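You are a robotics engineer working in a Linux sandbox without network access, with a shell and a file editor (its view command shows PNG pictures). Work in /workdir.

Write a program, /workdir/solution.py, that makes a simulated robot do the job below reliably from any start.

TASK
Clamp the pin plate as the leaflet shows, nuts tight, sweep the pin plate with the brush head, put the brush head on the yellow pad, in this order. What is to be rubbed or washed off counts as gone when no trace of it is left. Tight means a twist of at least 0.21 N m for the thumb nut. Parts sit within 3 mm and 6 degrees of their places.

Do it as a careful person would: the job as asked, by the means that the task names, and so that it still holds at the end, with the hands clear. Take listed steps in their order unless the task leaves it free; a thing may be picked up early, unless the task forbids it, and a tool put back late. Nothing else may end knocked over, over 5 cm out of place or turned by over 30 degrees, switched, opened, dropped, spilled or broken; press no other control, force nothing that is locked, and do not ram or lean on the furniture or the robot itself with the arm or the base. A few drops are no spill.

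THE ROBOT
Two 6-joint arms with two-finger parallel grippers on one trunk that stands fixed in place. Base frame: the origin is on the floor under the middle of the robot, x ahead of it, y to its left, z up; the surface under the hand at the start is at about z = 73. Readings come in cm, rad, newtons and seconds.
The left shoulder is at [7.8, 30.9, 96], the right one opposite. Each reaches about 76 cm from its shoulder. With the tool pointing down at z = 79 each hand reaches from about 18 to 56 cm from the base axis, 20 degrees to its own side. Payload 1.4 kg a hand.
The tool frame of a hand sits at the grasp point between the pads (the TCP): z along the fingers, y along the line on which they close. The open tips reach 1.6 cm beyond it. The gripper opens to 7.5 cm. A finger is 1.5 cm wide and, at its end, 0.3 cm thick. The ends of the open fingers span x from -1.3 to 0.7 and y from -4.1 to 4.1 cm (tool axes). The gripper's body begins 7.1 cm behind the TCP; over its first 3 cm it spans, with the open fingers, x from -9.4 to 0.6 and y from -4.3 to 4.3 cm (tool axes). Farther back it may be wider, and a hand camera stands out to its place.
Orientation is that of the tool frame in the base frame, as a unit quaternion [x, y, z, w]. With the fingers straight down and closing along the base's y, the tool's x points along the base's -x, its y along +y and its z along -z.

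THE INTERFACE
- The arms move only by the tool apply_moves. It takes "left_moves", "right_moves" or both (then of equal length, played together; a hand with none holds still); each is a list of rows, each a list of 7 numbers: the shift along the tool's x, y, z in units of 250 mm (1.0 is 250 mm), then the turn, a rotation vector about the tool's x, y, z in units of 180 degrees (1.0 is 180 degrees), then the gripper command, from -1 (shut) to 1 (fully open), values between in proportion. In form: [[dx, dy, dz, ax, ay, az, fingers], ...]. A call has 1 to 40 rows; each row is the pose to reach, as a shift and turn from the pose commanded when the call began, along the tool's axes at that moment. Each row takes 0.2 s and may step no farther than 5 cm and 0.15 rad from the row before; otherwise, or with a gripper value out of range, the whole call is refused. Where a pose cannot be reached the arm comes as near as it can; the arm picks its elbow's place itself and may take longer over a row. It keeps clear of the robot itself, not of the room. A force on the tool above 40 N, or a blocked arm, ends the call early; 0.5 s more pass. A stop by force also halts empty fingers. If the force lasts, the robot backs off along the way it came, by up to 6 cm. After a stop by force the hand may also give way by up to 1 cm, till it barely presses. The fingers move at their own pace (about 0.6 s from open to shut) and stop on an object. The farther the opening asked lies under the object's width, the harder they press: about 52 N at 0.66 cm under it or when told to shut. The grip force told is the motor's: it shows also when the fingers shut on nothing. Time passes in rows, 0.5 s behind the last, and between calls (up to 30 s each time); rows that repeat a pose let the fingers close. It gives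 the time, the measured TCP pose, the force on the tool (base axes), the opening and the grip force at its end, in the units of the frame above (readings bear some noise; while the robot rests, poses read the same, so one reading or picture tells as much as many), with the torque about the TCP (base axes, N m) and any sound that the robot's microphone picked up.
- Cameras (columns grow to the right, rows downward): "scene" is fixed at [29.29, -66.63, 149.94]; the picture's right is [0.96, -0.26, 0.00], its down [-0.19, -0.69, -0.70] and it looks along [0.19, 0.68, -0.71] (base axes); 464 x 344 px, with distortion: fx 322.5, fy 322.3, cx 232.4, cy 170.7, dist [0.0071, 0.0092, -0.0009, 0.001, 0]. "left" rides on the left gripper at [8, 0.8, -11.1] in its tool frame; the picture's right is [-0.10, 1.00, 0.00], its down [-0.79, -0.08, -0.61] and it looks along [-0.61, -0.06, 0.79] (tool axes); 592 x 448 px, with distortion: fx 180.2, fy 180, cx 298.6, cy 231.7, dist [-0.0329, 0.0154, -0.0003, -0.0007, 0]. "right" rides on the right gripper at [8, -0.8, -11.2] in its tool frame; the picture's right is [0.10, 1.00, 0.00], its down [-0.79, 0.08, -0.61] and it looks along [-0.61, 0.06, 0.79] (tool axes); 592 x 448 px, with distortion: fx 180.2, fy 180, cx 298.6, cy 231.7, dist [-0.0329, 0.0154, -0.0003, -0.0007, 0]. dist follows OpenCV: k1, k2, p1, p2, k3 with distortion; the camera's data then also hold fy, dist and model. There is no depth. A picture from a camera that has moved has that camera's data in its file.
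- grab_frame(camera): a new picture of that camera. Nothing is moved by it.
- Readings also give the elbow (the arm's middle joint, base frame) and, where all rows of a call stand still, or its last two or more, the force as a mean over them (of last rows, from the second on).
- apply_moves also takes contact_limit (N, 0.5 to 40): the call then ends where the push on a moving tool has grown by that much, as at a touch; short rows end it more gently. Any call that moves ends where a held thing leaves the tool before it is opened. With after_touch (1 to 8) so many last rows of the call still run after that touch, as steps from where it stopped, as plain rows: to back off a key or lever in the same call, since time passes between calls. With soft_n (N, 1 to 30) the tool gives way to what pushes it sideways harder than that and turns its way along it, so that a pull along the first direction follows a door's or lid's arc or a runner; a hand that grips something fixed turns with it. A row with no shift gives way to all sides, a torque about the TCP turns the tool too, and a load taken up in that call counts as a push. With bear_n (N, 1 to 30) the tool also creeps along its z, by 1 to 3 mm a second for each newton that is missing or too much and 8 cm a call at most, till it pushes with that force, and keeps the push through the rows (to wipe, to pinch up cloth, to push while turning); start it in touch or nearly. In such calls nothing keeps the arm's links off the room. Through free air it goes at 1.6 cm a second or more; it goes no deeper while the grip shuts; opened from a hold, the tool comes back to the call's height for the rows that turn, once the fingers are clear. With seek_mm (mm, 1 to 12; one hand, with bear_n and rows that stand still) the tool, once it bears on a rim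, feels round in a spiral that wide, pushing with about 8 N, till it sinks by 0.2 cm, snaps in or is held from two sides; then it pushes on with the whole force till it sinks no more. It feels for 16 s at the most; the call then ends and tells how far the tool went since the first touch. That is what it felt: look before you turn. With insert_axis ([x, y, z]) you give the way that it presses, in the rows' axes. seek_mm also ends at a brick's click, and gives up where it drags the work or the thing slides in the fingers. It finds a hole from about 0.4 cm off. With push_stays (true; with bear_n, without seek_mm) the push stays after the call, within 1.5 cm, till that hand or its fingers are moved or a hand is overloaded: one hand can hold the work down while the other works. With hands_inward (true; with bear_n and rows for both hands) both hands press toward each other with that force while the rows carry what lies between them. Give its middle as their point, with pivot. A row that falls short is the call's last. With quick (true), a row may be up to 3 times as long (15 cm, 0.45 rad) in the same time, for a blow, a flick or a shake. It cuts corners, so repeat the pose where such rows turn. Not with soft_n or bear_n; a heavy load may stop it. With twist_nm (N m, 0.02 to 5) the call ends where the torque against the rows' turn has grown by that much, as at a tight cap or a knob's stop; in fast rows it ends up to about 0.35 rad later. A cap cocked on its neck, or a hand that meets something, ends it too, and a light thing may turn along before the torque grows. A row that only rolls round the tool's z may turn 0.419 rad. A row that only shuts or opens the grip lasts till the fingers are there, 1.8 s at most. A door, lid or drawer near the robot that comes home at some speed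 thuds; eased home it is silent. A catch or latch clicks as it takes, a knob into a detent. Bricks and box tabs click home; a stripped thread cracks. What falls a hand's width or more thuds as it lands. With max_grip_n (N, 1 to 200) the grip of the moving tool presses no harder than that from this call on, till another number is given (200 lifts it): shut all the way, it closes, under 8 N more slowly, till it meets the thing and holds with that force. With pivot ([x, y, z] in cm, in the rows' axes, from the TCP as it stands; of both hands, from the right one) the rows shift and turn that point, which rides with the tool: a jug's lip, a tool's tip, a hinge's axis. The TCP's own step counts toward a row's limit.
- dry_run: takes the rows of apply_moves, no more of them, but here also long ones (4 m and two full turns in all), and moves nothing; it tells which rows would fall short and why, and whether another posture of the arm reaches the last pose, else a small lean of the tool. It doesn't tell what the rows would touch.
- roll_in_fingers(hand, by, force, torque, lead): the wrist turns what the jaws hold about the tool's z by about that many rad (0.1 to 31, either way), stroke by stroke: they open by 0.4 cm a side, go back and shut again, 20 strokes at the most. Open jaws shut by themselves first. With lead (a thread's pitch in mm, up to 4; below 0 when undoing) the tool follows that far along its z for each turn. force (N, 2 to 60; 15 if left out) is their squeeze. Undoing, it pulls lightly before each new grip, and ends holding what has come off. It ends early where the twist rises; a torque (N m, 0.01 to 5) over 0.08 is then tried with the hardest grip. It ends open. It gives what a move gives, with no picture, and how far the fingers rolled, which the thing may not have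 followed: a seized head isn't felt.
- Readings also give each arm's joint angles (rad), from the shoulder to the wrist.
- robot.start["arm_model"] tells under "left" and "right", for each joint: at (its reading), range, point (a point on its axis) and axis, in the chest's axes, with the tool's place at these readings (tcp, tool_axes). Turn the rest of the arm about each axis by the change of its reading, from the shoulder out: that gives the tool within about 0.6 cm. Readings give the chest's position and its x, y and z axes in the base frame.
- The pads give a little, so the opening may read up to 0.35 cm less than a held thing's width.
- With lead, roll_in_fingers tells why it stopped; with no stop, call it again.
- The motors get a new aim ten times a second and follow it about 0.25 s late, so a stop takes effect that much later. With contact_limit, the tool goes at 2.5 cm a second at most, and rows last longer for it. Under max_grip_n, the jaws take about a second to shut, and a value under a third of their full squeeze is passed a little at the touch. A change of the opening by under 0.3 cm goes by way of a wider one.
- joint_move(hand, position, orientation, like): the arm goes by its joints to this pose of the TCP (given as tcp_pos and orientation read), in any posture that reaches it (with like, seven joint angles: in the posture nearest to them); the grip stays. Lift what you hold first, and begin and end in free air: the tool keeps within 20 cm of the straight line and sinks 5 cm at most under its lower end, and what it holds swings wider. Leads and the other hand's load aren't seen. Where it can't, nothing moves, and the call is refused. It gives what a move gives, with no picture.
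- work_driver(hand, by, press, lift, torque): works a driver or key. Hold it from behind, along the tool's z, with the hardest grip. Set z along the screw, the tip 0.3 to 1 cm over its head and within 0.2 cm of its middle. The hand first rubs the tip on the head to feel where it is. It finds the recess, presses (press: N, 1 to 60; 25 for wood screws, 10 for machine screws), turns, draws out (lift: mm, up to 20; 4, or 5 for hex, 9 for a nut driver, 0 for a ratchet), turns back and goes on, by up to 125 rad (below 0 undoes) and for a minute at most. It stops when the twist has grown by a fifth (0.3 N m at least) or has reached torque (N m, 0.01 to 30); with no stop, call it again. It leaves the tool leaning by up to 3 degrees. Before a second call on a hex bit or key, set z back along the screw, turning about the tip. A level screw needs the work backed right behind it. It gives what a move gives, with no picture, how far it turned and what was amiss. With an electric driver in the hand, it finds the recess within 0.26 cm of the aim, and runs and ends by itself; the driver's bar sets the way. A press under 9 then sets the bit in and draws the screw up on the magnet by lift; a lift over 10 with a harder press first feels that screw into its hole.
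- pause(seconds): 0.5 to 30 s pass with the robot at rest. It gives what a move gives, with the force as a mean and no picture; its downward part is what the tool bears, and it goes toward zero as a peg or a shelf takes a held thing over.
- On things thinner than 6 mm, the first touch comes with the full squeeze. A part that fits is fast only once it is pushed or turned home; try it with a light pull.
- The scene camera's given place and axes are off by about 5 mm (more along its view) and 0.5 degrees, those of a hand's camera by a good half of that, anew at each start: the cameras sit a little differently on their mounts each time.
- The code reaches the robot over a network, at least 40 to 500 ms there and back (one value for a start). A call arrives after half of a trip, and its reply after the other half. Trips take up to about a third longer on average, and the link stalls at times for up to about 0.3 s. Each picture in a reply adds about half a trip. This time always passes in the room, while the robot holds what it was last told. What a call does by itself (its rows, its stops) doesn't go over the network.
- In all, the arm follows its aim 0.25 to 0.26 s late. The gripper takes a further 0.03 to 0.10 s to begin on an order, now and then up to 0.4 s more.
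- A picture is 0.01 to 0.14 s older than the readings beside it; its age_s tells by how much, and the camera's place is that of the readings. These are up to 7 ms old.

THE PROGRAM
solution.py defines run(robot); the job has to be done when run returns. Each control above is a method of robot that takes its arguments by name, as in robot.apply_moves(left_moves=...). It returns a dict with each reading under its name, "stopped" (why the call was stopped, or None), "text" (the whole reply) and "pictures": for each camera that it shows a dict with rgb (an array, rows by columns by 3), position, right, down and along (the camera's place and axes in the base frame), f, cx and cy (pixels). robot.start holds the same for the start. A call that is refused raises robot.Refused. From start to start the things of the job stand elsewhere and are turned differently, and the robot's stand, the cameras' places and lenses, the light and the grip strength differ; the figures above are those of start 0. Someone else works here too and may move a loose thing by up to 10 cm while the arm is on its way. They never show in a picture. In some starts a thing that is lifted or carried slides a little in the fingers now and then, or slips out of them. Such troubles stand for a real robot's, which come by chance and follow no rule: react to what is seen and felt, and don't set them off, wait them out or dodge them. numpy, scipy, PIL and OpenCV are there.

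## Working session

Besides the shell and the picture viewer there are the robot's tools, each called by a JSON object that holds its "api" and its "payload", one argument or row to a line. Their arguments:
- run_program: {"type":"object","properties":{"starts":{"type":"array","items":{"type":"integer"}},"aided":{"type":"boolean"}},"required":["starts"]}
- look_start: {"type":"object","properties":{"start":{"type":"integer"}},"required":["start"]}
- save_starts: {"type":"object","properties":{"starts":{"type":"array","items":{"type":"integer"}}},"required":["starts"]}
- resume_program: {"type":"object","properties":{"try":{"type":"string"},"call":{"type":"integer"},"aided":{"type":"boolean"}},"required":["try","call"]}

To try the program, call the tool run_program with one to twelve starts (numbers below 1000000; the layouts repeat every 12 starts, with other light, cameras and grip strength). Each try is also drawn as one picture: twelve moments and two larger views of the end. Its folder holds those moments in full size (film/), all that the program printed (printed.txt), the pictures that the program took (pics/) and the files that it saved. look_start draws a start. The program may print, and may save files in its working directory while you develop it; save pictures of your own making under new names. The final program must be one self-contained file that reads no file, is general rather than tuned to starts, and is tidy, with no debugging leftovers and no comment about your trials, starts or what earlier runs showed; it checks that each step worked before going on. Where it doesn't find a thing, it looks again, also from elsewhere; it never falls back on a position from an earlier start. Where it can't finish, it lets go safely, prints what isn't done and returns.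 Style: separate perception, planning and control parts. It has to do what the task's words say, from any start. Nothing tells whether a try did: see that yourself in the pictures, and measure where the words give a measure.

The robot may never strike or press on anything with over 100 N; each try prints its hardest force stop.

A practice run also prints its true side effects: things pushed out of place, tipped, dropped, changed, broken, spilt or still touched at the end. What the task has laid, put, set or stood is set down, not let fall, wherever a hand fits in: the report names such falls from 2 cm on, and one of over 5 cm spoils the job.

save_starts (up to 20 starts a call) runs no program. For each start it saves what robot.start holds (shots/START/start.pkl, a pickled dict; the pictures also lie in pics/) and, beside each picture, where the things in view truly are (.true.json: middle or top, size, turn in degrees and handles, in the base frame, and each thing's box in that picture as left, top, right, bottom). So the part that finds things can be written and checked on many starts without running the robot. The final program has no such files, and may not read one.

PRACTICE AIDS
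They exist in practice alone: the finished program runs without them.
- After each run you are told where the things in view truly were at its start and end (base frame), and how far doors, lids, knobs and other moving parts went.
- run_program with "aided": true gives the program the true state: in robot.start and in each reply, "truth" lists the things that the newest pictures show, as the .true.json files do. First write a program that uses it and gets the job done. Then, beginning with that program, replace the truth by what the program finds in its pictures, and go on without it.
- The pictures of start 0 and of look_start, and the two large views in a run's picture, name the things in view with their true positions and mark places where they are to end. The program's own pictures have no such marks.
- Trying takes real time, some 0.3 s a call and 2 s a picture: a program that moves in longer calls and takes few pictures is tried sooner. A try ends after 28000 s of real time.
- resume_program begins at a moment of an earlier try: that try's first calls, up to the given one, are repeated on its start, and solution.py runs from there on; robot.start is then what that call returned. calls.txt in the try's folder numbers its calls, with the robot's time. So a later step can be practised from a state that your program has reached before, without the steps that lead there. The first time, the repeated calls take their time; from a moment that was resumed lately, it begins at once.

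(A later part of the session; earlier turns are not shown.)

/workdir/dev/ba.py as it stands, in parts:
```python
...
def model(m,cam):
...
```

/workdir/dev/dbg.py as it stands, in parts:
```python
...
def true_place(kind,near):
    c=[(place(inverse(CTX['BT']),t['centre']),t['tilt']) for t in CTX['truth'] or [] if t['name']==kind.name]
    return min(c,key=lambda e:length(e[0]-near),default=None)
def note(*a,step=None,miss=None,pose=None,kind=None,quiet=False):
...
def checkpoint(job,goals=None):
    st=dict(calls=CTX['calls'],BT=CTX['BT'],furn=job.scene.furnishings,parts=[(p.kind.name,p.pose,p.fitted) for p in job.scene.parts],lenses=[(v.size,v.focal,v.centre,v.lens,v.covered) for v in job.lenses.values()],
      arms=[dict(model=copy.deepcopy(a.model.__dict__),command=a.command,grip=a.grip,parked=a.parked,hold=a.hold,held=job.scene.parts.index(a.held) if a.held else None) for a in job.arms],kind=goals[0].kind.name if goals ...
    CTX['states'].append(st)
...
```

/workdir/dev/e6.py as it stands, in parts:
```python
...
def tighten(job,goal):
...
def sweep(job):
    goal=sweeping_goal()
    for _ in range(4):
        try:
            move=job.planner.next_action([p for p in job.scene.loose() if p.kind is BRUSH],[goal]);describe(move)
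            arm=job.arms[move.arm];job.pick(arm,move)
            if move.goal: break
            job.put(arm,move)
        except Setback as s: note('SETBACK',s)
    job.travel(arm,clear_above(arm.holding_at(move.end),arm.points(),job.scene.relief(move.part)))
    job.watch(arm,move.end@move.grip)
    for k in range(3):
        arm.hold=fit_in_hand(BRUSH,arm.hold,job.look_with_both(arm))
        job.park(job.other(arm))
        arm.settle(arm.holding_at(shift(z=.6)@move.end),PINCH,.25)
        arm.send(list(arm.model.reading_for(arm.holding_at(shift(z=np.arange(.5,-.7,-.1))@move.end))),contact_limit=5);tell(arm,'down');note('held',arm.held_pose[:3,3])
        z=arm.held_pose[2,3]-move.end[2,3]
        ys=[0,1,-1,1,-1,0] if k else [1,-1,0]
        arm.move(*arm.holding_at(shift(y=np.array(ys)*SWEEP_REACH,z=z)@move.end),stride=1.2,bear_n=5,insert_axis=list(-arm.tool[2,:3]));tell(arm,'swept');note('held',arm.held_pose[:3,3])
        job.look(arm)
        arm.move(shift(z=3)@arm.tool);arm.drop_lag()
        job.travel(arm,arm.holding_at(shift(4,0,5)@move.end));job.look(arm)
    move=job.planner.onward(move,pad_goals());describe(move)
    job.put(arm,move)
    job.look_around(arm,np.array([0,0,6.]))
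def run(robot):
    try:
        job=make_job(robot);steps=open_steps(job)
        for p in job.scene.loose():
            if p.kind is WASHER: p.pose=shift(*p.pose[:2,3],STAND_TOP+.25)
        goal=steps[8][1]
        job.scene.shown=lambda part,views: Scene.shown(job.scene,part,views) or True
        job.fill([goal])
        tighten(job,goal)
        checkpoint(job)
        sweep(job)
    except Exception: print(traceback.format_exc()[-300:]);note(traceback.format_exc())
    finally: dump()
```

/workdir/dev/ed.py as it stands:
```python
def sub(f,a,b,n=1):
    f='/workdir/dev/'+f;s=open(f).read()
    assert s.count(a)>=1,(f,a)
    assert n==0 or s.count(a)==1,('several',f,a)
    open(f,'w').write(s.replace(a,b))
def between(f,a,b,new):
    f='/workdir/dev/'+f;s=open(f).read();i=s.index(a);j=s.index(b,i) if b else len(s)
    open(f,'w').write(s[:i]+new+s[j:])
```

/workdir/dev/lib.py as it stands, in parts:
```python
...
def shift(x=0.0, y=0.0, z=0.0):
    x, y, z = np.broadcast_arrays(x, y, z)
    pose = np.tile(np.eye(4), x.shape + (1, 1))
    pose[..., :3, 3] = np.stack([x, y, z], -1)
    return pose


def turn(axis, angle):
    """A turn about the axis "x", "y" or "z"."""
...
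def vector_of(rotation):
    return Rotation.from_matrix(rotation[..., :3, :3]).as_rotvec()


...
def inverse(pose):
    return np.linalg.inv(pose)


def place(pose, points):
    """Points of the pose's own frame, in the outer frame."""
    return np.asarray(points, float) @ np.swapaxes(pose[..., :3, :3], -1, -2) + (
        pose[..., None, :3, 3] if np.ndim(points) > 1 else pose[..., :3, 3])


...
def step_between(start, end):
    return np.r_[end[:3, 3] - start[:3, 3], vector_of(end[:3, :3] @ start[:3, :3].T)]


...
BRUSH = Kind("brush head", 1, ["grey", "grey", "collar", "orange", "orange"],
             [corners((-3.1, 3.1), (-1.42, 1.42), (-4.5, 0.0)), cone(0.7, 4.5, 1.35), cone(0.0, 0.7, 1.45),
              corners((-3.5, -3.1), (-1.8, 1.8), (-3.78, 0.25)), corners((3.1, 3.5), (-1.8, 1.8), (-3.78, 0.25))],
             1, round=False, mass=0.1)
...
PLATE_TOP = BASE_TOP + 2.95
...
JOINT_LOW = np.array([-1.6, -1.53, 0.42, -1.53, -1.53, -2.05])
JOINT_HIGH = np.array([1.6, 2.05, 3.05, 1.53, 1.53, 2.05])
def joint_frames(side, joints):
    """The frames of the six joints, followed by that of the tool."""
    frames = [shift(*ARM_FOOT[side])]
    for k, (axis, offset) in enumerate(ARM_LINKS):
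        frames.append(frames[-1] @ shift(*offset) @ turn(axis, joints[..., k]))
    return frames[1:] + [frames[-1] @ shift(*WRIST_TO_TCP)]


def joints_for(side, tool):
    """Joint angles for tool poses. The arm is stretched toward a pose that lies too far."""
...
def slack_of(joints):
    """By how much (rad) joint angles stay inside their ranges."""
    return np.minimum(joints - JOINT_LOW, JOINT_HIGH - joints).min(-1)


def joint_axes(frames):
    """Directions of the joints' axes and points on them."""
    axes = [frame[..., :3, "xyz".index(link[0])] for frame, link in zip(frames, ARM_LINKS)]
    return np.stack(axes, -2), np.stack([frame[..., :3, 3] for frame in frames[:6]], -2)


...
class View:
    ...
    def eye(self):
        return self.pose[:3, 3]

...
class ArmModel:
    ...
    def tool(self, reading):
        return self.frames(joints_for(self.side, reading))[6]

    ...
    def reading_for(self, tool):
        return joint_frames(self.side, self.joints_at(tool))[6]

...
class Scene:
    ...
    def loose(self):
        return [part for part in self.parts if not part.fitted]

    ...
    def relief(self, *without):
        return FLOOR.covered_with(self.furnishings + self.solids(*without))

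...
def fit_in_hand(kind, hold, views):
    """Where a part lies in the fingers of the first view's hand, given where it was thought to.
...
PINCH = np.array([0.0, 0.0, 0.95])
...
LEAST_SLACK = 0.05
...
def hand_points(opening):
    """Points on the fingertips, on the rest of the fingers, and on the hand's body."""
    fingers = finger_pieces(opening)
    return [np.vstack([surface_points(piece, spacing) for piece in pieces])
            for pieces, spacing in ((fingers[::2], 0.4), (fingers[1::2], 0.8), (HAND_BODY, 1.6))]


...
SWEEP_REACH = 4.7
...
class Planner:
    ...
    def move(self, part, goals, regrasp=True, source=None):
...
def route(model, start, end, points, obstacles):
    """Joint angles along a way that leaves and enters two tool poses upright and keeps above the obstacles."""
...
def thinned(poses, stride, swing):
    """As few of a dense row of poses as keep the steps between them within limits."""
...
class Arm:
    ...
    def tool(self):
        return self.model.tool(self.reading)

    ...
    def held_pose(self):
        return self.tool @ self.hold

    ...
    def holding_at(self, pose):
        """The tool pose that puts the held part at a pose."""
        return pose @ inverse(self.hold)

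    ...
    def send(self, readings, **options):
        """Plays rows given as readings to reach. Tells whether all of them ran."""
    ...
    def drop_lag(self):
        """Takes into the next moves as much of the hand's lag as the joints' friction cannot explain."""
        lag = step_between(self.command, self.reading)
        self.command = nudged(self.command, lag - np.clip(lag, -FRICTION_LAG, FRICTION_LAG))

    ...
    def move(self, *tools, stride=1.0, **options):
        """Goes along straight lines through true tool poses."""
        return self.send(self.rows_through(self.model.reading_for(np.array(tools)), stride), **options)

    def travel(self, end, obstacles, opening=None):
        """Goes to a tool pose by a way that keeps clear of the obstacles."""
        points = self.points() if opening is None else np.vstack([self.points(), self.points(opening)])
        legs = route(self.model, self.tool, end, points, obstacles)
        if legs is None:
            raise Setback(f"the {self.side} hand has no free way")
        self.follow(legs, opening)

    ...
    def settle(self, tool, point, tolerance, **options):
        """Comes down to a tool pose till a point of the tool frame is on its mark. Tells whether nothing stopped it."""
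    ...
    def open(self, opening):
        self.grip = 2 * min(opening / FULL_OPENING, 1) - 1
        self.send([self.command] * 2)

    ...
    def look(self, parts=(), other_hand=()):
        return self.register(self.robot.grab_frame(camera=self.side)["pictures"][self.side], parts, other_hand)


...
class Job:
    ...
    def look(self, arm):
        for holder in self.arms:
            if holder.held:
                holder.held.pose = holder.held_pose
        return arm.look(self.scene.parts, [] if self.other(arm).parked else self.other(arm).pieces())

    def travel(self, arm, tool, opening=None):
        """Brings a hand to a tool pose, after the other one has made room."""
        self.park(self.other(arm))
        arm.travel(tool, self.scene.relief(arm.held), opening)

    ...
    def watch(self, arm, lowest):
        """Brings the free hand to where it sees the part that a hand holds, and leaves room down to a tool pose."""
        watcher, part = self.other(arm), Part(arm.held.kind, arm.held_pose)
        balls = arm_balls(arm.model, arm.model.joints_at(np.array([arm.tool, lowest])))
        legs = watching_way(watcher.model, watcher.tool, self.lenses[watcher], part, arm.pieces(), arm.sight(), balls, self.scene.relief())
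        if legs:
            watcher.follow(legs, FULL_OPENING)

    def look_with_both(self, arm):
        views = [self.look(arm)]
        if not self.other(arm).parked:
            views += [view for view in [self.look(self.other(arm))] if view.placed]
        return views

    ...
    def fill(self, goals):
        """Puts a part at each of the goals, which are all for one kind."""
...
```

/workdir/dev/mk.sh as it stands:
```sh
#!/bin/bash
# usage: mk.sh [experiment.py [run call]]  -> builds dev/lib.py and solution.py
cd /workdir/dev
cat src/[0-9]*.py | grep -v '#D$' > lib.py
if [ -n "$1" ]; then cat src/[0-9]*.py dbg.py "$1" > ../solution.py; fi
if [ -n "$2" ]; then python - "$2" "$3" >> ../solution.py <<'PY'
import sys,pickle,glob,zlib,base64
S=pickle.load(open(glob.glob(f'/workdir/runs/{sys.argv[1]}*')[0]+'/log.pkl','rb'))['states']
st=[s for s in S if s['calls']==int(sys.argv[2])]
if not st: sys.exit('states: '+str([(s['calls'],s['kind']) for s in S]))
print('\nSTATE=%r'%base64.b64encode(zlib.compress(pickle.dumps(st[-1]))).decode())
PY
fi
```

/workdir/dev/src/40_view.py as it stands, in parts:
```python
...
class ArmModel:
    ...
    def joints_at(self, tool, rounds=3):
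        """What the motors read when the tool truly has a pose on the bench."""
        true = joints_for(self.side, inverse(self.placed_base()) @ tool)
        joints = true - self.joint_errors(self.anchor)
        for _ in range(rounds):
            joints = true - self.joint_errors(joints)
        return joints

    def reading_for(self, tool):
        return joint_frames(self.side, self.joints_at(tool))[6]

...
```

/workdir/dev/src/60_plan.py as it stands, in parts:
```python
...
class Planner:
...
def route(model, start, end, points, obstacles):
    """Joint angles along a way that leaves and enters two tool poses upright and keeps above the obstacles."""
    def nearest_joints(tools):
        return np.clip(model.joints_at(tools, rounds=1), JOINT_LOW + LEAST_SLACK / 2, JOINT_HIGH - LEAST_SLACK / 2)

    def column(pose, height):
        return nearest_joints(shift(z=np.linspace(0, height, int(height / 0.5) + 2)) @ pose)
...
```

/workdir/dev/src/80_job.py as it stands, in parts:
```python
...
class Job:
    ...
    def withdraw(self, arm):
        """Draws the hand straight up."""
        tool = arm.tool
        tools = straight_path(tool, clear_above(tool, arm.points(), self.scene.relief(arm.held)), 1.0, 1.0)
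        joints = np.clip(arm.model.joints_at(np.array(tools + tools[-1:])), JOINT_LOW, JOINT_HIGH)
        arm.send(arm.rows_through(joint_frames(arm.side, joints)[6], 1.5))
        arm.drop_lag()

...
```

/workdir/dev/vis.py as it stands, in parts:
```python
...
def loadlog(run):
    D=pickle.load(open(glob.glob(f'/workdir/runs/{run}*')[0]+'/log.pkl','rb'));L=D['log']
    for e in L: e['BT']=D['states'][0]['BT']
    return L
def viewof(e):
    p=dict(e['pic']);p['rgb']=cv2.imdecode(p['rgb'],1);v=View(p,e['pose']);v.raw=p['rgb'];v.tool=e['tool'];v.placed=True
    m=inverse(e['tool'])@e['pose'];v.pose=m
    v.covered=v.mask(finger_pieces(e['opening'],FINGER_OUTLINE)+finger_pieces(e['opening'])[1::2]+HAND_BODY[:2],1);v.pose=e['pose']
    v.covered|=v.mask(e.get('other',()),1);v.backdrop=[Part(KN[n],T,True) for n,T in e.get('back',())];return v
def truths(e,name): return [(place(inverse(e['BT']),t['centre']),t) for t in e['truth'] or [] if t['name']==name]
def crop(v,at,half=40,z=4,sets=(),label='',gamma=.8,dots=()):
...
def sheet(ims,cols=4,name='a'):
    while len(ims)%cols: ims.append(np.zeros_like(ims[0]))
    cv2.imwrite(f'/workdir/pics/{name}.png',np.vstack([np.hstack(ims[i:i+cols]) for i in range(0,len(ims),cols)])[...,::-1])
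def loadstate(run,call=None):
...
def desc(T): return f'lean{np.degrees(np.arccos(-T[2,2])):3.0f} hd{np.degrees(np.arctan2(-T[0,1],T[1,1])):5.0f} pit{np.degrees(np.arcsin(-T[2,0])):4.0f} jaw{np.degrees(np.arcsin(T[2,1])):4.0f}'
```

```bash
cd /workdir/dev; grep -v 'settle\|refit\|shut \|grasp' ../runs/022_start21/notes.txt | sed 's/np.float64//g' | cut -c1-260 | head -100
```

```text
 339 p-1  == t=0 real=4 thumb nut right 0.0 [ -9.9 -32.    1.6] lean  5 hd   -3 pit   5 jaw  -0 -> [  0.  -10.2  10. ] lean  5 hd   30 pit   5 jaw   0 
 348 p1      watch 7486 152 [-5. 10. 22.]
 351 p3     in hand 2 [0.6, 0.55] mm [ 0.  -0.3  0. ] deg [-0.  -5.4  0. ] at [  0.1 -10.3  11.9] tilt 5 | err mm [-1.1 -1.3  0.1] true tilt 1
 356 p3   lowered left 0.16 True [-0.4, -0.8, 0.0] mm [-1.1  0.5  1.6] deg [-0.1  0.3 -0.4]
 360 p5   sits thumb nut rating 0.33 agreement 0.21 mm [ 0.2 -0.  -0. ] deg [-0.   0.2  0. ] at [  0.  -10.2   9.2] tilt 0 | err mm [ 0.   0.  -7.5] true tilt 0
 360 p5   stroke right 32
 363 p6   height 0.8 0.4 (array([  0. , -10.2,  10. ]), 0)
 366 p6   turned stop  F [0.5, 0.4, 2.3] M [-0.03, -0.17, 0.07] open 2.77 J6 1.915 tool [ -0.02 -10.2   11.09] lean  0 hd  -87 pit   0 jaw  -0 []
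 369 p7   height 0.65 0.31 (array([  0. , -10.2,  10. ]), 0)
 372 p7   turned stop  F [2.4, 1.4, 2.8] M [-0.02, 0.05, 0.04] open 2.84 J6 1.915 tool [ -0.03 -10.23  11.  ] lean  1 hd  -87 pit   0 jaw  -0 []
 375 p8   height 0.55 0.37 (array([  0. , -10.2,   9.9]), 0)
 378 p8   turned stop  F [-1.8, -1.6, -0.5] M [0.04, -0.09, 0.05] open 2.82 J6 1.913 tool [ -0.05 -10.14  10.84] lean  0 hd  -87 pit   0 jaw  -0 []
 381 p9   height 0.5 0.28 (array([  0. , -10.2,   9.8]), 0)
 384 p9   turned stop  F [1.8, 0.0, 4.9] M [-0.11, -0.01, 0.04] open 2.77 J6 1.911 tool [  0.   -10.17  10.87] lean  0 hd  -87 pit  -0 jaw  -0 []
 387 p10  height 0.4 0.34 (array([  0. , -10.2,   9.7]), 0)
 390 p10  turned stop  F [1.4, 1.0, 1.6] M [-0.07, -0.03, 0.08] open 2.84 J6 1.908 tool [ -0.03 -10.16  10.73] lean  0 hd  -86 pit  -0 jaw  -0 []
 393 p11  height 0.35 0.37 (array([  0. , -10.2,   9.6]), 0)
 396 p11  turned stop  F [-3.0, -1.0, 1.0] M [0.03, -0.14, 0.05] open 2.82 J6 1.911 tool [ -0.02 -10.15  10.82] lean  0 hd  -86 pit  -0 jaw  -0 []
 399 p12  height 0.25 0.47 (array([  0. , -10.2,   9.6]), 0)
 402 p12  turned stop  F [0.1, 0.4, 0.9] M [-0.02, -0.16, 0.0] open 2.77 J6 1.909 tool [ -0.02 -10.14  10.6 ] lean  0 hd  -86 pit  -0 jaw  -0 []
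 405 p13  height 0.2 0.36 (array([  0. , -10.2,   9.5]), 0)
 408 p13  turned stop  F [2.3, 1.4, 2.9] M [-0.05, 0.06, 0.0] open 2.86 J6 1.911 tool [  0.02 -10.19  10.56] lean  0 hd  -87 pit  -0 jaw  -0 []
 411 p14  height 0.1 0.42 (array([  0. , -10.2,   9.4]), 0)
 414 p14  turned stop  F [0.5, 0.1, 4.9] M [-0.03, -0.1, 0.03] open 2.77 J6 1.913 tool [ -0.05 -10.14  10.48] lean  0 hd  -87 pit  -0 jaw  -0 []
 417 p15  height -0.15 0.21 (array([  0. , -10.2,   9.3]), 0)
 420 p15        stopped: stopped in row 22 (right hand): the torque grew by the amount asked; the commanded pose is now the measured one
 420 p15  turned stop stopped in row 22 (right hand): the torque grew by the amoun F [-2.2, -1.7, 0.0] M [0.0, 0.0, -0.09] open 2.77 J6 0.408 tool [ -0.28 -10.24  10.26] lean  0 hd    3 pit  -0 jaw  -0 []
 423 p16  height -0.2 0.22 (array([  0. , -10.2,   9.3]), 0)
 426 p16     step 1 -1.927 [0.17, -0.26, 0.17] [-3.5, -2.4, 0.1] []
 427 p16     step 2 -1.887 [0.18, -0.32, 0.18] [-3.0, -2.0, 2.1] []
 428 p16     step 3 -1.847 [0.2, -0.3, 0.15] [-1.8, -2.2, 1.6] []
 429 p16     step 4 -1.812 [-0.07, 0.36, 0.19] [1.4, 0.0, 2.6] []
 430 p16     step 5 -1.763 [0.32, -0.32, 0.25] [-3.9, -2.2, 2.0] []
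 431 p16     step 6 -1.731 [0.12, -0.24, 0.28] [-1.5, -0.1, 1.9] []
 432 p16     step 7 -1.693 [0.26, -0.42, 0.33] [-5.3, -2.7, 0.1] []
 433 p16     step 8 -1.649 [0.14, -0.14, 0.3] [-2.5, -2.3, 1.4] []
 434 p16     step 9 -1.613 [0.33, -0.32, 0.33] [-3.9, -2.4, 2.0] []
 435 p16     step 10 -1.58 [-0.15, 0.23, 0.3] [-1.0, -0.6, 1.3] []
 436 p16     step 11 -1.527 [-0.09, 0.31, 0.16] [2.1, 1.8, 6.1] []
 437 p16     step 12 -1.499 [-0.07, 0.0, 0.32] [-1.1, -0.7, 1.9] []
 438 p16     step 13 -1.459 [0.29, -0.12, 0.37] [-3.4, -2.7, 2.8] []
 439 p16     step 14 -1.428 [0.0, 0.3, 0.41] [2.2, 1.3, 4.3] []
 442 p17  height -0.2 0.23 (array([  0. , -10.2,   9.3]), 0)
 442 p17  == t=963 real=658 brush head left 0.5 [ 6.7 27.6  5.3] lean 20 hd   25 pit  20 jaw   0 -> [ 0.   0.  11.2] lean 20 hd   -0 pit  20 jaw   0 
 449 p19  corrected mm [ 0.3  0.4 -0.3] deg [0.8 0.4 0.8]
 452 p19        stopped: stopped in row 10 (left hand): the held thing left the tool; the commanded pose is now the measured one
 452 p19  Traceback (most recent call last):
  File "solution.py", line 2399, in run
    sweep(job)
    ~~~~~^^^^^
  File "solution.py", line 2373, in sweep
    job.travel(arm,clear_above(arm.holding_at(move.end),arm.points(),job.scene.relief(move.part)))
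    ~~~~~~~~~~^^^^^^^^^^^^^^^^^^^^^^^^^^^^^^^^^^^^^^^^^^^^^^^^^^^^^^^^^^^^^^^^^^^^^^^^^^^^^^^^^^^^
  File "solution.py", line 2046, in travel
    arm.travel(tool, self.scene.relief(arm.held), opening)
    ~~~~~~~~~~^^^^^^^^^^^^^^^^^^^^^^^^^^^^^^^^^^^^^^^^^^^^
  File "solution.py", line 1930, in travel
    self.follow(legs, opening)
    ~~~~~~~~~~~^^^^^^^^^^^^^^^
  File "solution.py", line 1941, in follow
    raise Setback(f"the {self.side} hand was stopped on its way")
<run_path>.Setback: the left hand was stopped on its way
```

```bash
cd /workdir/dev; grep -A14 'brush head left' ../runs/022_start21/notes.txt | cut -c1-200; tail -6 ../runs/022_start21/calls.txt;  cat > t.py <<'E'
from vis import *
L=loadlog('022_start21');ims=[]
for i in (18,19):
    e=L[i];v=viewof(e)
    ims.append(crop(v,(6.7,27.6,6.5),110,2,[e['pieces'][-1][1]],f'{i} {e["side"]}'))
sheet(ims,2)
E
OMP_NUM_THREADS=1 python t.py; ls ../runs/022_start21 ../runs/022_start21/film
```

```text
 442 p17  == t=963 real=658 brush head left 0.5 [ 6.7 27.6  5.3] lean 20 hd   25 pit  20 jaw   0 -> [ 0.   0.  11.2] lean 20 hd   -0 pit  20 jaw   0 
 445 p18  refit brush head merit 0.90 mm [-0.8 -0.7 -0.2] deg [ 0.1 -0.2  3.2] at [ 6.7 27.5  5.3] tilt 0 | err mm [-1.4 -1.1  0.1] true tilt 0
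 446 p18     settle [-0.5  1.6 -0.8]
 447 p18     settle [-0.1  1.3  1. ]
 448 p19  refit brush head merit 1.13 mm [1.3 0.5 0.1] deg [ 0.   0.1 -3.4] at [ 6.8 27.5  5.3] tilt 0 | err mm [-0.1 -0.6  0.1] true tilt 0
 448 p19  at grasp mm [-1.3  1.2  0.8] deg [0.4 0.4 3.8]
 449 p19     settle [ 0.2  0.5 -0.3]
 449 p19  corrected mm [ 0.3  0.4 -0.3] deg [0.8 0.4 0.8]
 450 p19  moved in shut mm [ 0.2 -0.2  0.2] deg [-0.1 -0.  -0. ]
 450 p19  shut 2.64 2.7
 452 p19        stopped: stopped in row 10 (left hand): the held thing left the tool; the commanded pose is now the measured one
 452 p19  Traceback (most recent call last):
  File "solution.py", line 2399, in run
    sweep(job)
    ~~~~~^^^^^
447 978.1 s apply_moves
448 978.2 s grab_frame
449 980.2 s apply_moves
450 981.5 s apply_moves
451 982.5 s apply_moves
452 985.1 s apply_moves
../runs/022_start21:
calls.txt
film
film.png
log.pkl
notes.txt
pics
printed.txt
solution.py

../runs/022_start21/film:
00_697s.png
01_735s.png
02_735s.png
03_775s.png
04_821s.png
05_821s.png
06_869s.png
07_869s.png
08_919s.png
09_970s.png
10_970s.png
11_985s.png
```

```bash
cd /workdir/dev; python - <<'E'
s=open('e6.py').read()
s=s.replace('''        job.fill([goal])
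        tighten(job,goal)
        checkpoint(job)
''','')
open('e6.py','w').write(s)
E
./mk.sh e6.py 018_start21 338
```

```text
(no output)
```

{"api": "resume_program", "payload": {
  "try": "018_start21",
  "call": 338,
  "aided": true
}}

```text
start 21: the program ran to its end; ended at 768 s after 30 calls; force stops 1, the hardest at 43 N; side effects: brush head is still touched; picture: runs/023_start21/film.png
truly, at the start (base frame, cm): locating pin middle [50.6, 38.7, 75.6], turned 128.0 degrees; locating pin middle [59.1, 18.3, 75.6], turned -39.0 degrees; rest button middle [64.9, 10.7, 74.2], turned -11.0 degrees; rest button middle [54.3, 40.0, 75.0], turned 86.0 degrees; stop pin middle [44.4, 43.3, 75.7], turned 134.0 degrees; stop pin middle [61.6, 34.2, 74.9], turned -2.0 degrees; pin plate middle [56.5, -24.8, 74.7], turned -90.0 degrees; heel post middle [66.7, 7.1, 75.5], turned -89.0 degrees; buffer sleeve middle [58.0, -9.7, 75.1], turned -164.0 degrees; strap clamp middle [43.1, -20.4, 74.4], turned 90.0 degrees; thick washer middle [37.4, -19.0, 74.8], turned -90.0 degrees; heel post middle [60.4, -4.9, 76.3], turned -48.0 degrees; buffer sleeve middle [65.0, -19.2, 74.3], turned 178.0 degrees; strap clamp middle [43.1, -33.1, 74.4], turned -90.0 degrees; thick washer middle [37.4, -24.5, 74.8], turned -90.0 degrees; thumb nut middle [37.4, -30.0, 74.6], turned -90.0 degrees
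truly, at the end (base frame, cm): stop pin middle [51.2, 4.8, 77.5], turned 80.0 degrees; stop pin middle [51.2, -0.8, 77.5], turned -34.0 degrees; pin plate middle [47.2, 2.0, 78.9], turned -90.0 degrees; heel post middle [47.3, 15.4, 78.1], turned -119.0 degrees; buffer sleeve middle [47.3, -8.1, 78.1], turned -109.0 degrees; strap clamp middle [47.2, 12.7, 80.4], turned 88.0 degrees; thick washer middle [37.4, -19.0, 74.8], turned -90.0 degrees; heel post middle [47.3, -11.4, 78.1], turned -15.0 degrees; buffer sleeve middle [47.3, 12.2, 78.1], turned -140.0 degrees; strap clamp middle [47.2, -8.8, 80.4], turned -89.0 degrees; thick washer middle [47.2, -8.2, 81.3], turned -76.0 degrees; thumb nut middle [37.4, -30.0, 74.6], turned -90.0 degrees; thumb nut middle [58.5, -39.0, 74.6], turned 71.0 degrees; brush head middle [50.0, 3.0, 84.3], turned -9.0 degrees; yellow pad top [56.3, 36.5, 73.8], turned -90.0 degrees; slotted fixture table middle [47.3, 2.0, 78.5], turned -90.0 degrees
^^^^^^^^^^^^^^^^^^^^^^^^^^^^
  File "solution.py", line 1930, in travel
    self.follow(legs, opening)
    ~~~~~~~~~~~^^^^^^^^^^^^^^^
  File "solution.py", line 1941, in follow
    raise Setback(f"the {self.side} hand was stopped on its way")
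<run_path>.Setback: the left hand was stopped on its way
```

```bash
cd /workdir/dev; grep -v 'settle\|refit\|shut \|grasp' ../runs/023_start21/notes.txt | sed 's/np.float64//g' | cut -c1-330 | head -60
```

```text
 339 p-1  == t=0 real=3 brush head left 0.5 [ 6.7 27.6  5.3] lean 20 hd   25 pit  20 jaw   0 -> [ 0.   0.  11.2] lean 20 hd   -0 pit  20 jaw   0 
 349 p1      watch 22034 93 [ -6. -24.  22.]
 352 p3     in hand 2 [0.18, 0.35] mm [-0.3  0.1  0.5] deg [-0.6  0.2  0.5] at [ 0.1 -0.  11.7] tilt 2 | err mm [-0.1  0.7 -0.5] true tilt 1
 355 p3   down stop stopped in row 11 (left hand): the force on the tool changed F [1.8, -2.0, 3.3] M [0.07, 0.17, 0.02] open 2.64 J6 0.593 tool [-0.39 -0.08 14.76] lean 20 hd    1 pit  20 jaw  -0 []
 355 p3   held [ 0.12 -0.09 11.25]
 356 p3   swept stop  F [3.0, -3.0, 4.4] M [0.01, 0.15, 0.03] open 2.62 J6 0.613 tool [ 0.13 -1.   14.69] lean 21 hd    1 pit  21 jaw  -2 []
 356 p3   held [ 0.71 -1.13 11.19]
 361 p6     in hand 1 [0.23] mm [1.1 0.1 0.1] deg [ 0.5 -3.8  2. ] at [ 4.1 -0.2 16. ] tilt 4 | err mm [ 1.  -0.3 -1.3] true tilt 1
 364 p6   down stop stopped in row 9 (left hand): the force on the tool changed  F [-2.5, 1.9, -3.0] M [-0.03, 0.03, 0.0] open 2.62 J6 0.609 tool [-0.02 -0.03 15.01] lean 16 hd    2 pit  16 jaw  -0 []
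 364 p6   held [ 0.15 -0.01 11.43]
 365 p6   swept stop  F [2.2, -2.7, 5.2] M [0.0, -0.13, -0.04] open 2.62 J6 0.625 tool [ 0.86 -1.11 14.78] lean 18 hd    3 pit  18 jaw  -3 []
 365 p6   held [ 1.16 -1.26 11.22]
 368 p7         stopped: stopped in row 10 (left hand): the force on the tool passed its limit at 43 N (the readings are from after the stop); the commanded pose is now the measured one
 368 p7   Traceback (most recent call last):
  File "solution.py", line 2396, in run
    sweep(job)
    ~~~~~^^^^^
  File "solution.py", line 2385, in sweep
    job.travel(arm,arm.holding_at(shift(4,0,5)@move.end));job.look(arm)
    ~~~~~~~~~~^^^^^^^^^^^^^^^^^^^^^^^^^^^^^^^^^^^^^^^^^^^
  File "solution.py", line 2046, in travel
    arm.travel(tool, self.scene.relief(arm.held), opening)
    ~~~~~~~~~~^^^^^^^^^^^^^^^^^^^^^^^^^^^^^^^^^^^^^^^^^^^^
  File "solution.py", line 1930, in travel
    self.follow(legs, opening)
    ~~~~~~~~~~~^^^^^^^^^^^^^^^
  File "solution.py", line 1941, in follow
    raise Setback(f"the {self.side} hand was stopped on its way")
<run_path>.Setback: the left hand was stopped on its way
```

```bash
cd /workdir/dev; tail -16 ../runs/023_start21/calls.txt; cat > t.py <<'E'
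from vis import *
L=loadlog('023_start21');ims=[]
for i in range(2,len(L)):
    e=L[i];v=viewof(e);print(i,e['side'],e['tool'][:3,3],desc(e['tool']),truths(e,'brush head')[:1])
    ims.append(crop(v,(0,0,7.5),100,2,[],f'{i} {e["side"]}'))
sheet(ims,3)
E
OMP_NUM_THREADS=1 python t.py
```

```text
353 736.8 s apply_moves
354 738.3 s apply_moves
355 741.2 s apply_moves
356 745.0 s apply_moves
357 745.2 s grab_frame
358 746.8 s apply_moves
359 748.5 s apply_moves
360 748.6 s grab_frame
361 748.8 s grab_frame
362 752.1 s apply_moves
363 753.5 s apply_moves
364 756.0 s apply_moves
365 763.4 s apply_moves
366 763.6 s grab_frame
367 765.1 s apply_moves
368 767.9 s apply_movesTraceback (most recent call last):
  File "/workdir/dev/t.py", line 2, in <module>
    L=loadlog('023_start21');ims=[]
  File "/workdir/dev/vis.py", line 7, in loadlog
    for e in L: e['BT']=D['states'][0]['BT']
                        ~~~~~~~~~~~^^^
IndexError: list index out of range
```

```bash
cd /workdir/dev; sed -i "s/e\['BT'\]=D\['states'\]\[0\]\['BT'\]/e['BT']=D['states'][0]['BT'] if D['states'] else shift(47.3,2,73)/" vis.py; OMP_NUM_THREADS=1 python t.py
```

```text
2 left [-0.33 -0.09 15.17] lean 19 hd    0 pit  18 jaw   1 [(array([ 0.1, -0.1, 11.7]), {'name': 'brush head', 'centre': [47.4, 1.9, 84.7], 'size': [7.0, 3.8, 9.0], 'yaw': -4.0, 'tilt': 1, 'foot_top_z': [80.1, 89.3], 'handles': [[47.5, 1.9, 87.4]]})]
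3 right [-12.79 -11.24  21.87] lean 54 hd  114 pit  54 jaw   0 [(array([ 0.1, -0.1, 11.7]), {'name': 'brush head', 'centre': [47.4, 1.9, 84.7], 'size': [7.0, 3.8, 9.0], 'yaw': -4.0, 'tilt': 1, 'foot_top_z': [80.1, 89.3], 'handles': [[47.5, 1.9, 87.4]]})]
4 left [ 0.2  -1.13 14.81] lean 21 hd    1 pit  21 jaw  -3 [(array([ 0.7, -1.3, 11.4]), {'name': 'brush head', 'centre': [48.0, 0.7, 84.4], 'size': [7.0, 3.8, 9.0], 'yaw': -4.0, 'tilt': 3, 'foot_top_z': [79.8, 89.0], 'handles': [[48.0, 0.9, 87.1]]})]
5 left [ 3.54 -0.16 19.31] lean 20 hd    1 pit  20 jaw  -0 [(array([ 3.9, -0.1, 15.9]), {'name': 'brush head', 'centre': [51.2, 1.9, 88.9], 'size': [7.0, 3.8, 9.0], 'yaw': -4.0, 'tilt': 2, 'foot_top_z': [84.3, 93.5], 'handles': [[51.3, 1.9, 91.6]]})]
6 left [ 3.69 -0.23 19.52] lean 20 hd    1 pit  20 jaw  -0 [(array([ 4. , -0.2, 16.1]), {'name': 'brush head', 'centre': [51.3, 1.8, 89.1], 'size': [7.0, 3.8, 9.0], 'yaw': -4.0, 'tilt': 1, 'foot_top_z': [84.5, 93.7], 'handles': [[51.4, 1.9, 91.8]]})]
7 left [ 0.87 -1.32 14.91] lean 19 hd    2 pit  18 jaw  -3 [(array([ 1.2, -1.5, 11.4]), {'name': 'brush head', 'centre': [48.5, 0.5, 84.4], 'size': [7.0, 3.8, 9.0], 'yaw': -3.0, 'tilt': 5, 'foot_top_z': [79.7, 89.2], 'handles': [[48.6, 0.7, 87.1]]})]
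```

View /workdir/pics/a.png

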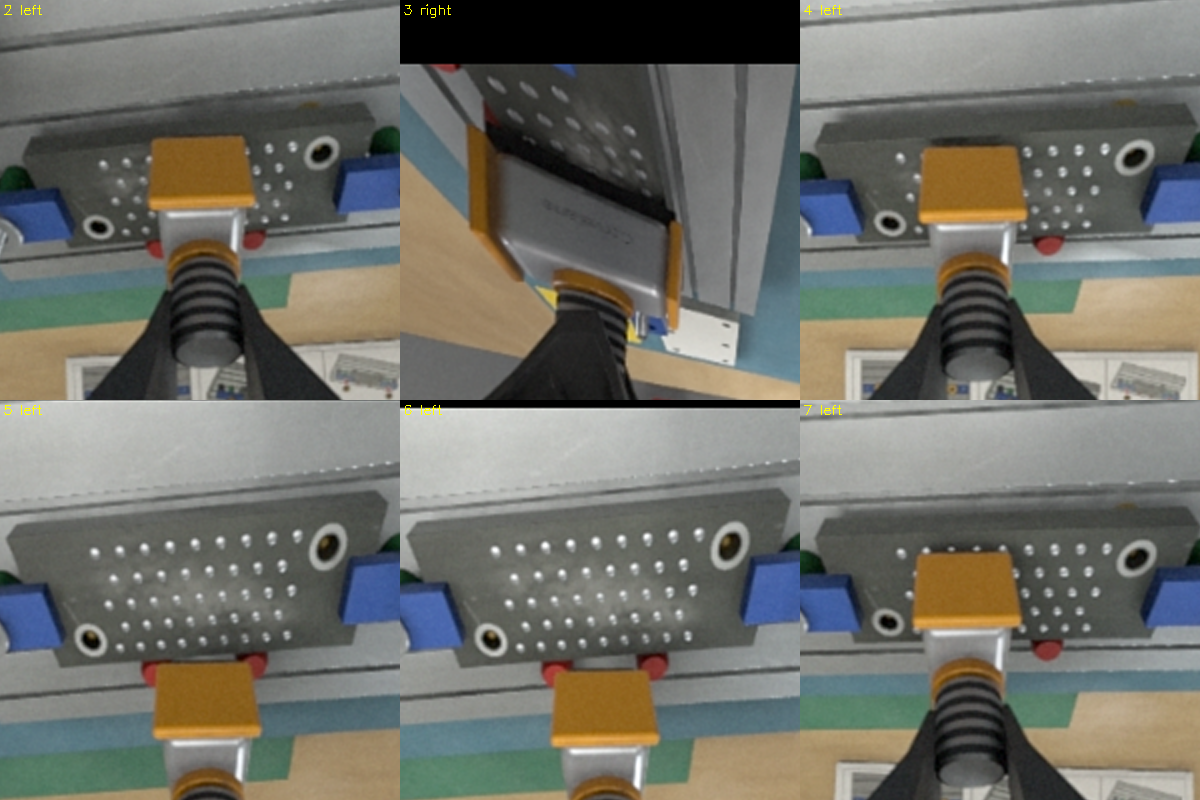

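```bash
cd /workdir/dev; python - <<'E'
s=open('e6.py').read()
a=s.index("    job.watch(arm,move.end@move.grip)\n    for k in range(3)");b=s.index("    move=job.planner.onward")
s=s[:a]+'''    arm.hold=fit_in_hand(BRUSH,arm.hold,job.look_with_both(arm))
    def show(w):
        note(w,'held',arm.held_pose[:3,3],'F',arm.reply[arm.side+'_force'],'stop',(arm.reply['stopped'] or '')[:80],step=step_between(arm.command,arm.reading))
    for k,(press,bear) in enumerate([(.3,0),(.6,0),(.6,0),(0,3)]):
        job.travel(arm,arm.holding_at(shift(z=3)@move.end))
        arm.settle(arm.holding_at(shift(z=.6)@move.end),PINCH,.25)
        arm.send(list(arm.model.reading_for(arm.holding_at(shift(z=np.arange(.5,-.7,-.1))@move.end))),contact_limit=5);show('down')
        z=-press
        for y in (0,1,-1,1,-1,0):
            arm.move(arm.holding_at(shift(y=y*SWEEP_REACH,z=z)@move.end),stride=1.0,**(dict(bear_n=bear,insert_axis=list(-arm.tool[2,:3])) if bear else {}));show(f'  pass {y}')
        job.look(arm);note('   true',true_place(BRUSH,move.end[:3,3]))
        for j in range(1,10):
            arm.move(arm.holding_at(shift(z=j*1.)@move.end));show('  up')
            if arm.held_pose[2,3]>move.end[2,3]+2: break
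        arm.drop_lag()
        job.travel(arm,arm.holding_at(shift(4,0,4)@move.end));job.look(arm)
        job.travel(arm,arm.holding_at(shift(6,0,8)@move.end));job.look(arm)
'''+s[b:]
open('e6.py','w').write(s)
E
./mk.sh e6.py 018_start21 338
```

```text
(no output)
```

{"api": "resume_program", "payload": {
  "try": "018_start21",
  "call": 338,
  "aided": true
}}

```text
start 21: the program ran to its end; ended at 748 s after 26 calls; force stops 1, the hardest at 46 N; side effects: brush head is still touched; picture: runs/024_start21/film.png
truly, at the start (base frame, cm): locating pin middle [50.6, 38.7, 75.6], turned 128.0 degrees; locating pin middle [59.1, 18.3, 75.6], turned -39.0 degrees; rest button middle [64.9, 10.7, 74.2], turned -11.0 degrees; rest button middle [54.3, 40.0, 75.0], turned 86.0 degrees; stop pin middle [44.4, 43.3, 75.7], turned 134.0 degrees; stop pin middle [61.6, 34.2, 74.9], turned -2.0 degrees; pin plate middle [56.5, -24.8, 74.7], turned -90.0 degrees; heel post middle [66.7, 7.1, 75.5], turned -89.0 degrees; buffer sleeve middle [58.0, -9.7, 75.1], turned -164.0 degrees; strap clamp middle [43.1, -20.4, 74.4], turned 90.0 degrees; thick washer middle [37.4, -19.0, 74.8], turned -90.0 degrees; heel post middle [60.4, -4.9, 76.3], turned -48.0 degrees; buffer sleeve middle [65.0, -19.2, 74.3], turned 178.0 degrees; strap clamp middle [43.1, -33.1, 74.4], turned -90.0 degrees; thick washer middle [37.4, -24.5, 74.8], turned -90.0 degrees; thumb nut middle [37.4, -30.0, 74.6], turned -90.0 degrees
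truly, at the end (base frame, cm): locating pin middle [45.8, 7.8, 77.4], turned 106.0 degrees; stop pin middle [51.2, 4.8, 77.5], turned 81.0 degrees; stop pin middle [51.3, -0.8, 77.5], turned -34.0 degrees; pin plate middle [47.2, 2.0, 78.9], turned -90.0 degrees; heel post middle [47.3, 15.4, 78.1], turned -119.0 degrees; buffer sleeve middle [47.3, -8.1, 78.1], turned -109.0 degrees; strap clamp middle [47.2, 12.8, 80.4], turned 89.0 degrees; thick washer middle [37.4, -19.0, 74.8], turned -90.0 degrees; heel post middle [47.3, -11.4, 78.1], turned -16.0 degrees; buffer sleeve middle [47.3, 12.2, 78.1], turned -140.0 degrees; strap clamp middle [47.3, -8.8, 80.4], turned -89.0 degrees; thick washer middle [47.2, -8.2, 81.3], turned -76.0 degrees; thumb nut middle [37.4, -30.0, 74.6], turned -90.0 degrees; thumb nut middle [58.5, -39.0, 74.6], turned 71.0 degrees; brush head middle [49.9, 3.1, 84.4], turned -11.0 degrees; yellow pad top [56.3, 36.5, 73.8], turned -90.0 degrees
^^^^^^^^^^^^^^^^^^^^^^^^^^^^
  File "solution.py", line 1930, in travel
    self.follow(legs, opening)
    ~~~~~~~~~~~^^^^^^^^^^^^^^^
  File "solution.py", line 1941, in follow
    raise Setback(f"the {self.side} hand was stopped on its way")
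<run_path>.Setback: the left hand was stopped on its way
```

```bash
cd /workdir/dev; grep -v 'settle\|refit\|shut \|grasp' ../runs/024_start21/notes.txt | sed 's/np.float64//g;s/  */ /g' | cut -c1-170 | head -80
```

```text
 339 p-1 == t=0 real=3 brush head left 0.5 [ 6.7 27.6 5.3] lean 20 hd 25 pit 20 jaw 0 -> [ 0. 0. 11.2] lean 20 hd -0 pit 20 jaw 0 
 347 p1 corrected mm [ 0.8 -0.3 -0.1] deg [0.7 0.7 0.6]
 351 p2 in hand 1 [0.47] mm [-0.2 -0.3 -0.8] deg [ 0.2 -4.1 0.9] at [-0. -0.1 11.9] tilt 3 | err mm [-1.2 -0.3 0.6] true tilt 1
 354 p2 down held [ 0.09 0.1 11.49] F [1.8, -1.6, 3.0] stop stopped in row 6 (left hand): the force on the tool changed by as much as was as mm [ 1. 0.6 -0.2] deg [0.6 0.
 355 p2 pass 0 held [ 0.21 0.02 11.33] F [1.0, -1.0, 7.9] stop mm [ 2.1 -0.2 3.7] deg [0.7 0. 0.3]
 356 p2 pass 1 held [ 0.94 3.65 11.3 ] F [-0.7, -0.6, 1.7] stop mm [ 8.4 -9.4 4.2] deg [-2.1 -1.8 0.6]
 357 p2 pass -1 held [ 0.79 -4.24 11.3 ] F [-2.8, 3.1, 2.0] stop mm [7. 3.9 3.5] deg [ 1.3 -1.4 0.7]
 358 p2 pass 1 held [ 0.85 3.73 11.34] F [2.0, -2.4, 3.3] stop mm [ 7.5 -8.8 4.5] deg [-1.8 -1.7 0.8]
 359 p2 pass -1 held [ 0.9 -4.33 11.3 ] F [-1.7, 3.9, 3.1] stop mm [8. 3. 3.6] deg [ 1.2 -1.7 0.7]
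 360 p2 pass 0 held [ 1.04 -1.11 11.32] F [1.5, -2.8, 6.3] stop mm [ 9.5 -9.9 4.4] deg [-2.2 -1.7 0.8]
 361 p3 true (array([ 1.1, -1.2, 11.4]), 3)
 362 p3 up held [ 0.17 -0.23 12.28] F [-2.3, 1.5, -2.8] stop mm [ 1.8 -2.1 0.3] deg [-0.4 0.2 0.5]
 363 p3 up held [ 0.16 -0.23 13.29] F [-2.5, 2.1, -3.2] stop mm [ 1.7 -2.2 0.4] deg [-0.3 0.2 0.5]
 364 p3 stopped: stopped in row 11 (left hand): the force on the tool passed its limit at 46 N (the readings are from after the stop); the commanded pose is now the measu
 364 p3 Traceback (most recent call last):
 File "solution.py", line 2401, in run
 sweep(job)
 ~~~~~^^^^^
 File "solution.py", line 2389, in sweep
 job.travel(arm,arm.holding_at(shift(4,0,4)@move.end));job.look(arm)
 ~~~~~~~~~~^^^^^^^^^^^^^^^^^^^^^^^^^^^^^^^^^^^^^^^^^^^
 File "solution.py", line 2046, in travel
 arm.travel(tool, self.scene.relief(arm.held), opening)
 ~~~~~~~~~~^^^^^^^^^^^^^^^^^^^^^^^^^^^^^^^^^^^^^^^^^^^^
 File "solution.py", line 1930, in travel
 self.follow(legs, opening)
 ~~~~~~~~~~~^^^^^^^^^^^^^^^
 File "solution.py", line 1941, in follow
 raise Setback(f"the {self.side} hand was stopped on its way")
<run_path>.Setback: the left hand was stopped on its way
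```

```bash
cd /workdir/dev; cat > t.py <<'E'
from vis import *
sc,ms,steps=loadstate('018_start21',338);L=loadlog('024_start21');e=L[3];m=ms[0]
b=[p for p in sc.loose() if p.kind is BRUSH][0];hold=e['hold']
P=e['tool']@hold;end=shift(z=PLATE_TOP+4.5)@(np.eye(4) if P[0,0]>0 else turn('z',np.pi))
pts=np.vstack(hand_points(2.6)+[place(hold,BRUSH.rim)])
legs=route(m,shift(.16,-.23,2.04)@end@inverse(hold),shift(4,0,4)@end@inverse(hold),pts,sc.relief(b))
for J,st in zip(legs,(2,3.5,2)):
    print(len(J))
    for T in thinned(joint_frames('left',J)[6],st,.13): print('  ',(m.tool(T)@hold)[:3,3],joints_for('left',T))
print(open('/workdir/runs/024_start21/calls.txt').read()[-80:])
E
OMP_NUM_THREADS=1 python t.py
```

```text
14
   [ 0.15 -0.23 15.19] [-0.61  0.88  0.8   1.18 -0.16 -0.59]
   [ 0.15 -0.23 17.09] [-0.61  0.91  0.67  1.28 -0.16 -0.59]
   [-0.71  0.39 18.02] [-0.61  1.    0.45  1.47 -0.16 -0.59]
25
   [-0.71  0.39 18.02] [-0.61  1.    0.45  1.47 -0.16 -0.59]
   [-1.79  1.29 14.75] [-0.61  1.08  0.44  1.51 -0.15 -0.58]
   [-0.88  3.21 13.79] [-0.57  1.1   0.45  1.5  -0.15 -0.54]
22
   [-1.21  3.42 12.  ] [-0.57  1.14  0.45  1.5  -0.15 -0.54]
   [-1.61  3.67 10.15] [-0.57  1.18  0.45  1.5  -0.15 -0.54]
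   [-1.99  3.91  8.64] [-0.57  1.22  0.45  1.5  -0.15 -0.54]
   [-2.43  4.19  7.1 ] [-0.57  1.25  0.45  1.5  -0.15 -0.54]
   [-2.55  4.26  6.71] [-0.57  1.26  0.45  1.5  -0.15 -0.54]
   [-1.31  3.44  9.32] [-0.57  1.2   0.45  1.48 -0.15 -0.54]
   [-0.15  2.69 10.08] [-0.57  1.18  0.45  1.44 -0.15 -0.54]
b_frame
362 744.5 s apply_moves
363 745.5 s apply_moves
364 748.4 s apply_moves
```

View /workdir/runs/024_start21/film/11_748s.png

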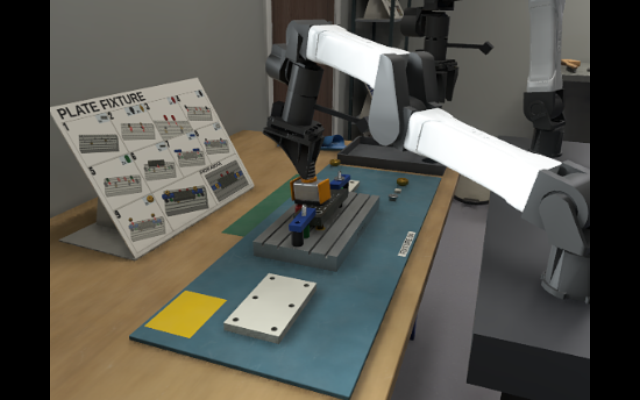

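```bash
cd /workdir/dev; cat > t2.py <<'E'
from ed import *
sub('src/40_view.py','''    def reading_for(self, tool):''','''    def joints_near(self, tools):
        """Joint readings for a row of tool poses. Where one is out of reach, its height is kept before all else."""
        low, high, weights = JOINT_LOW + 0.025, JOINT_HIGH - 0.025, np.array([1, 1, 3, 15, 15, 15])
        joints = self.joints_at(tools, rounds=2)
        beyond, joints = slack_of(joints) < 0.025, np.clip(joints, low, high)
        for _ in range(10 if beyond.any() else 0):
            near, frames = joints[beyond], self.frames(joints[beyond])
            (axes, points), tcp = joint_axes(frames), frames[6][:, :3, 3]
            miss = np.c_[tools[beyond, :3, 3] - tcp, vector_of(tools[beyond] @ inverse(frames[6]))] * weights
            slopes = np.concatenate([np.cross(axes, tcp[:, None] - points), axes], -1) * weights
            push = (slopes * miss[:, None]).sum(-1)
            free = np.where(push < 0, near > low, near < high)
            slopes = slopes * free[..., None]
            step = np.linalg.solve(slopes @ np.swapaxes(slopes, 1, 2) + 30 * np.eye(6), (push * free)[..., None])
            joints[beyond] = np.clip(near + step[..., 0], low, high)
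        return joints

    def reading_for(self, tool):''')
sub('src/60_plan.py','''    def nearest_joints(tools):
        return np.clip(model.joints_at(tools, rounds=1), JOINT_LOW + LEAST_SLACK / 2, JOINT_HIGH - LEAST_SLACK / 2)

''','')
sub('src/60_plan.py','nearest_joints(','model.joints_near(',0)
sub('src/80_job.py','''        joints = np.clip(arm.model.joints_at(np.array(tools + tools[-1:])), JOINT_LOW, JOINT_HIGH)
''','''        joints = arm.model.joints_near(np.array(tools + tools[-1:]))
''')
E
python t2.py; ./mk.sh; OMP_NUM_THREADS=1 python t.py
```

```text
2
   [ 0.16 -0.23 13.29] [-0.61  0.87  0.89  1.1  -0.16 -0.59]
25
   [ 3.24 -0.1  14.9 ] [-0.58  1.03  0.54  1.26 -0.15 -0.55]
   [ 3.85  0.1  15.24] [-0.57  1.07  0.45  1.31 -0.15 -0.54]
2
   [ 3.85  0.1  15.24] [-0.57  1.07  0.45  1.31 -0.15 -0.54]
b_frame
362 744.5 s apply_moves
363 745.5 s apply_moves
364 748.4 s apply_moves
```

```bash
cd /workdir/dev; python - <<'E'
s=open('e6.py').read()
a=s.index("    for k,(press,bear) in enumerate");b=s.index("    move=job.planner.onward")
s=s[:a]+'''    def inspect():
        for y in (4,-4):
            job.travel(arm,arm.holding_at(shift(1.5,y,6)@move.end));job.look(arm)
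    inspect();lag={1:np.zeros(3),-1:np.zeros(3)}
    for k,press in enumerate([.3,.3,.3,.6,.6]):
        arm.hold=fit_in_hand(BRUSH,arm.hold,[job.look(arm)])
        job.travel(arm,arm.holding_at(shift(y=-SWEEP_REACH,z=3)@move.end))
        arm.settle(arm.holding_at(shift(y=-SWEEP_REACH,z=.6)@move.end),PINCH,.25)
        arm.move(arm.holding_at(shift(y=-SWEEP_REACH,z=-press)@move.end),stride=.2);show('down')
        for y in (1,-1,1,-1):
            aim=shift(y=y*SWEEP_REACH,z=-press)@move.end
            arm.move(arm.holding_at(shift(*-lag[y])@aim),stride=1.0);show(f'  pass {y}')
            lag[y]=lag[y]+.7*(arm.held_pose-aim)[:3,3]*(1,1,0)
        job.look(arm);note('   true',true_place(BRUSH,move.end[:3,3]))
        arm.move(shift(z=3)@arm.tool)
        arm.drop_lag()
        inspect()
'''+s[b:]
open('e6.py','w').write(s)
E
./mk.sh e6.py 018_start21 338
```

```text
(no output)
```

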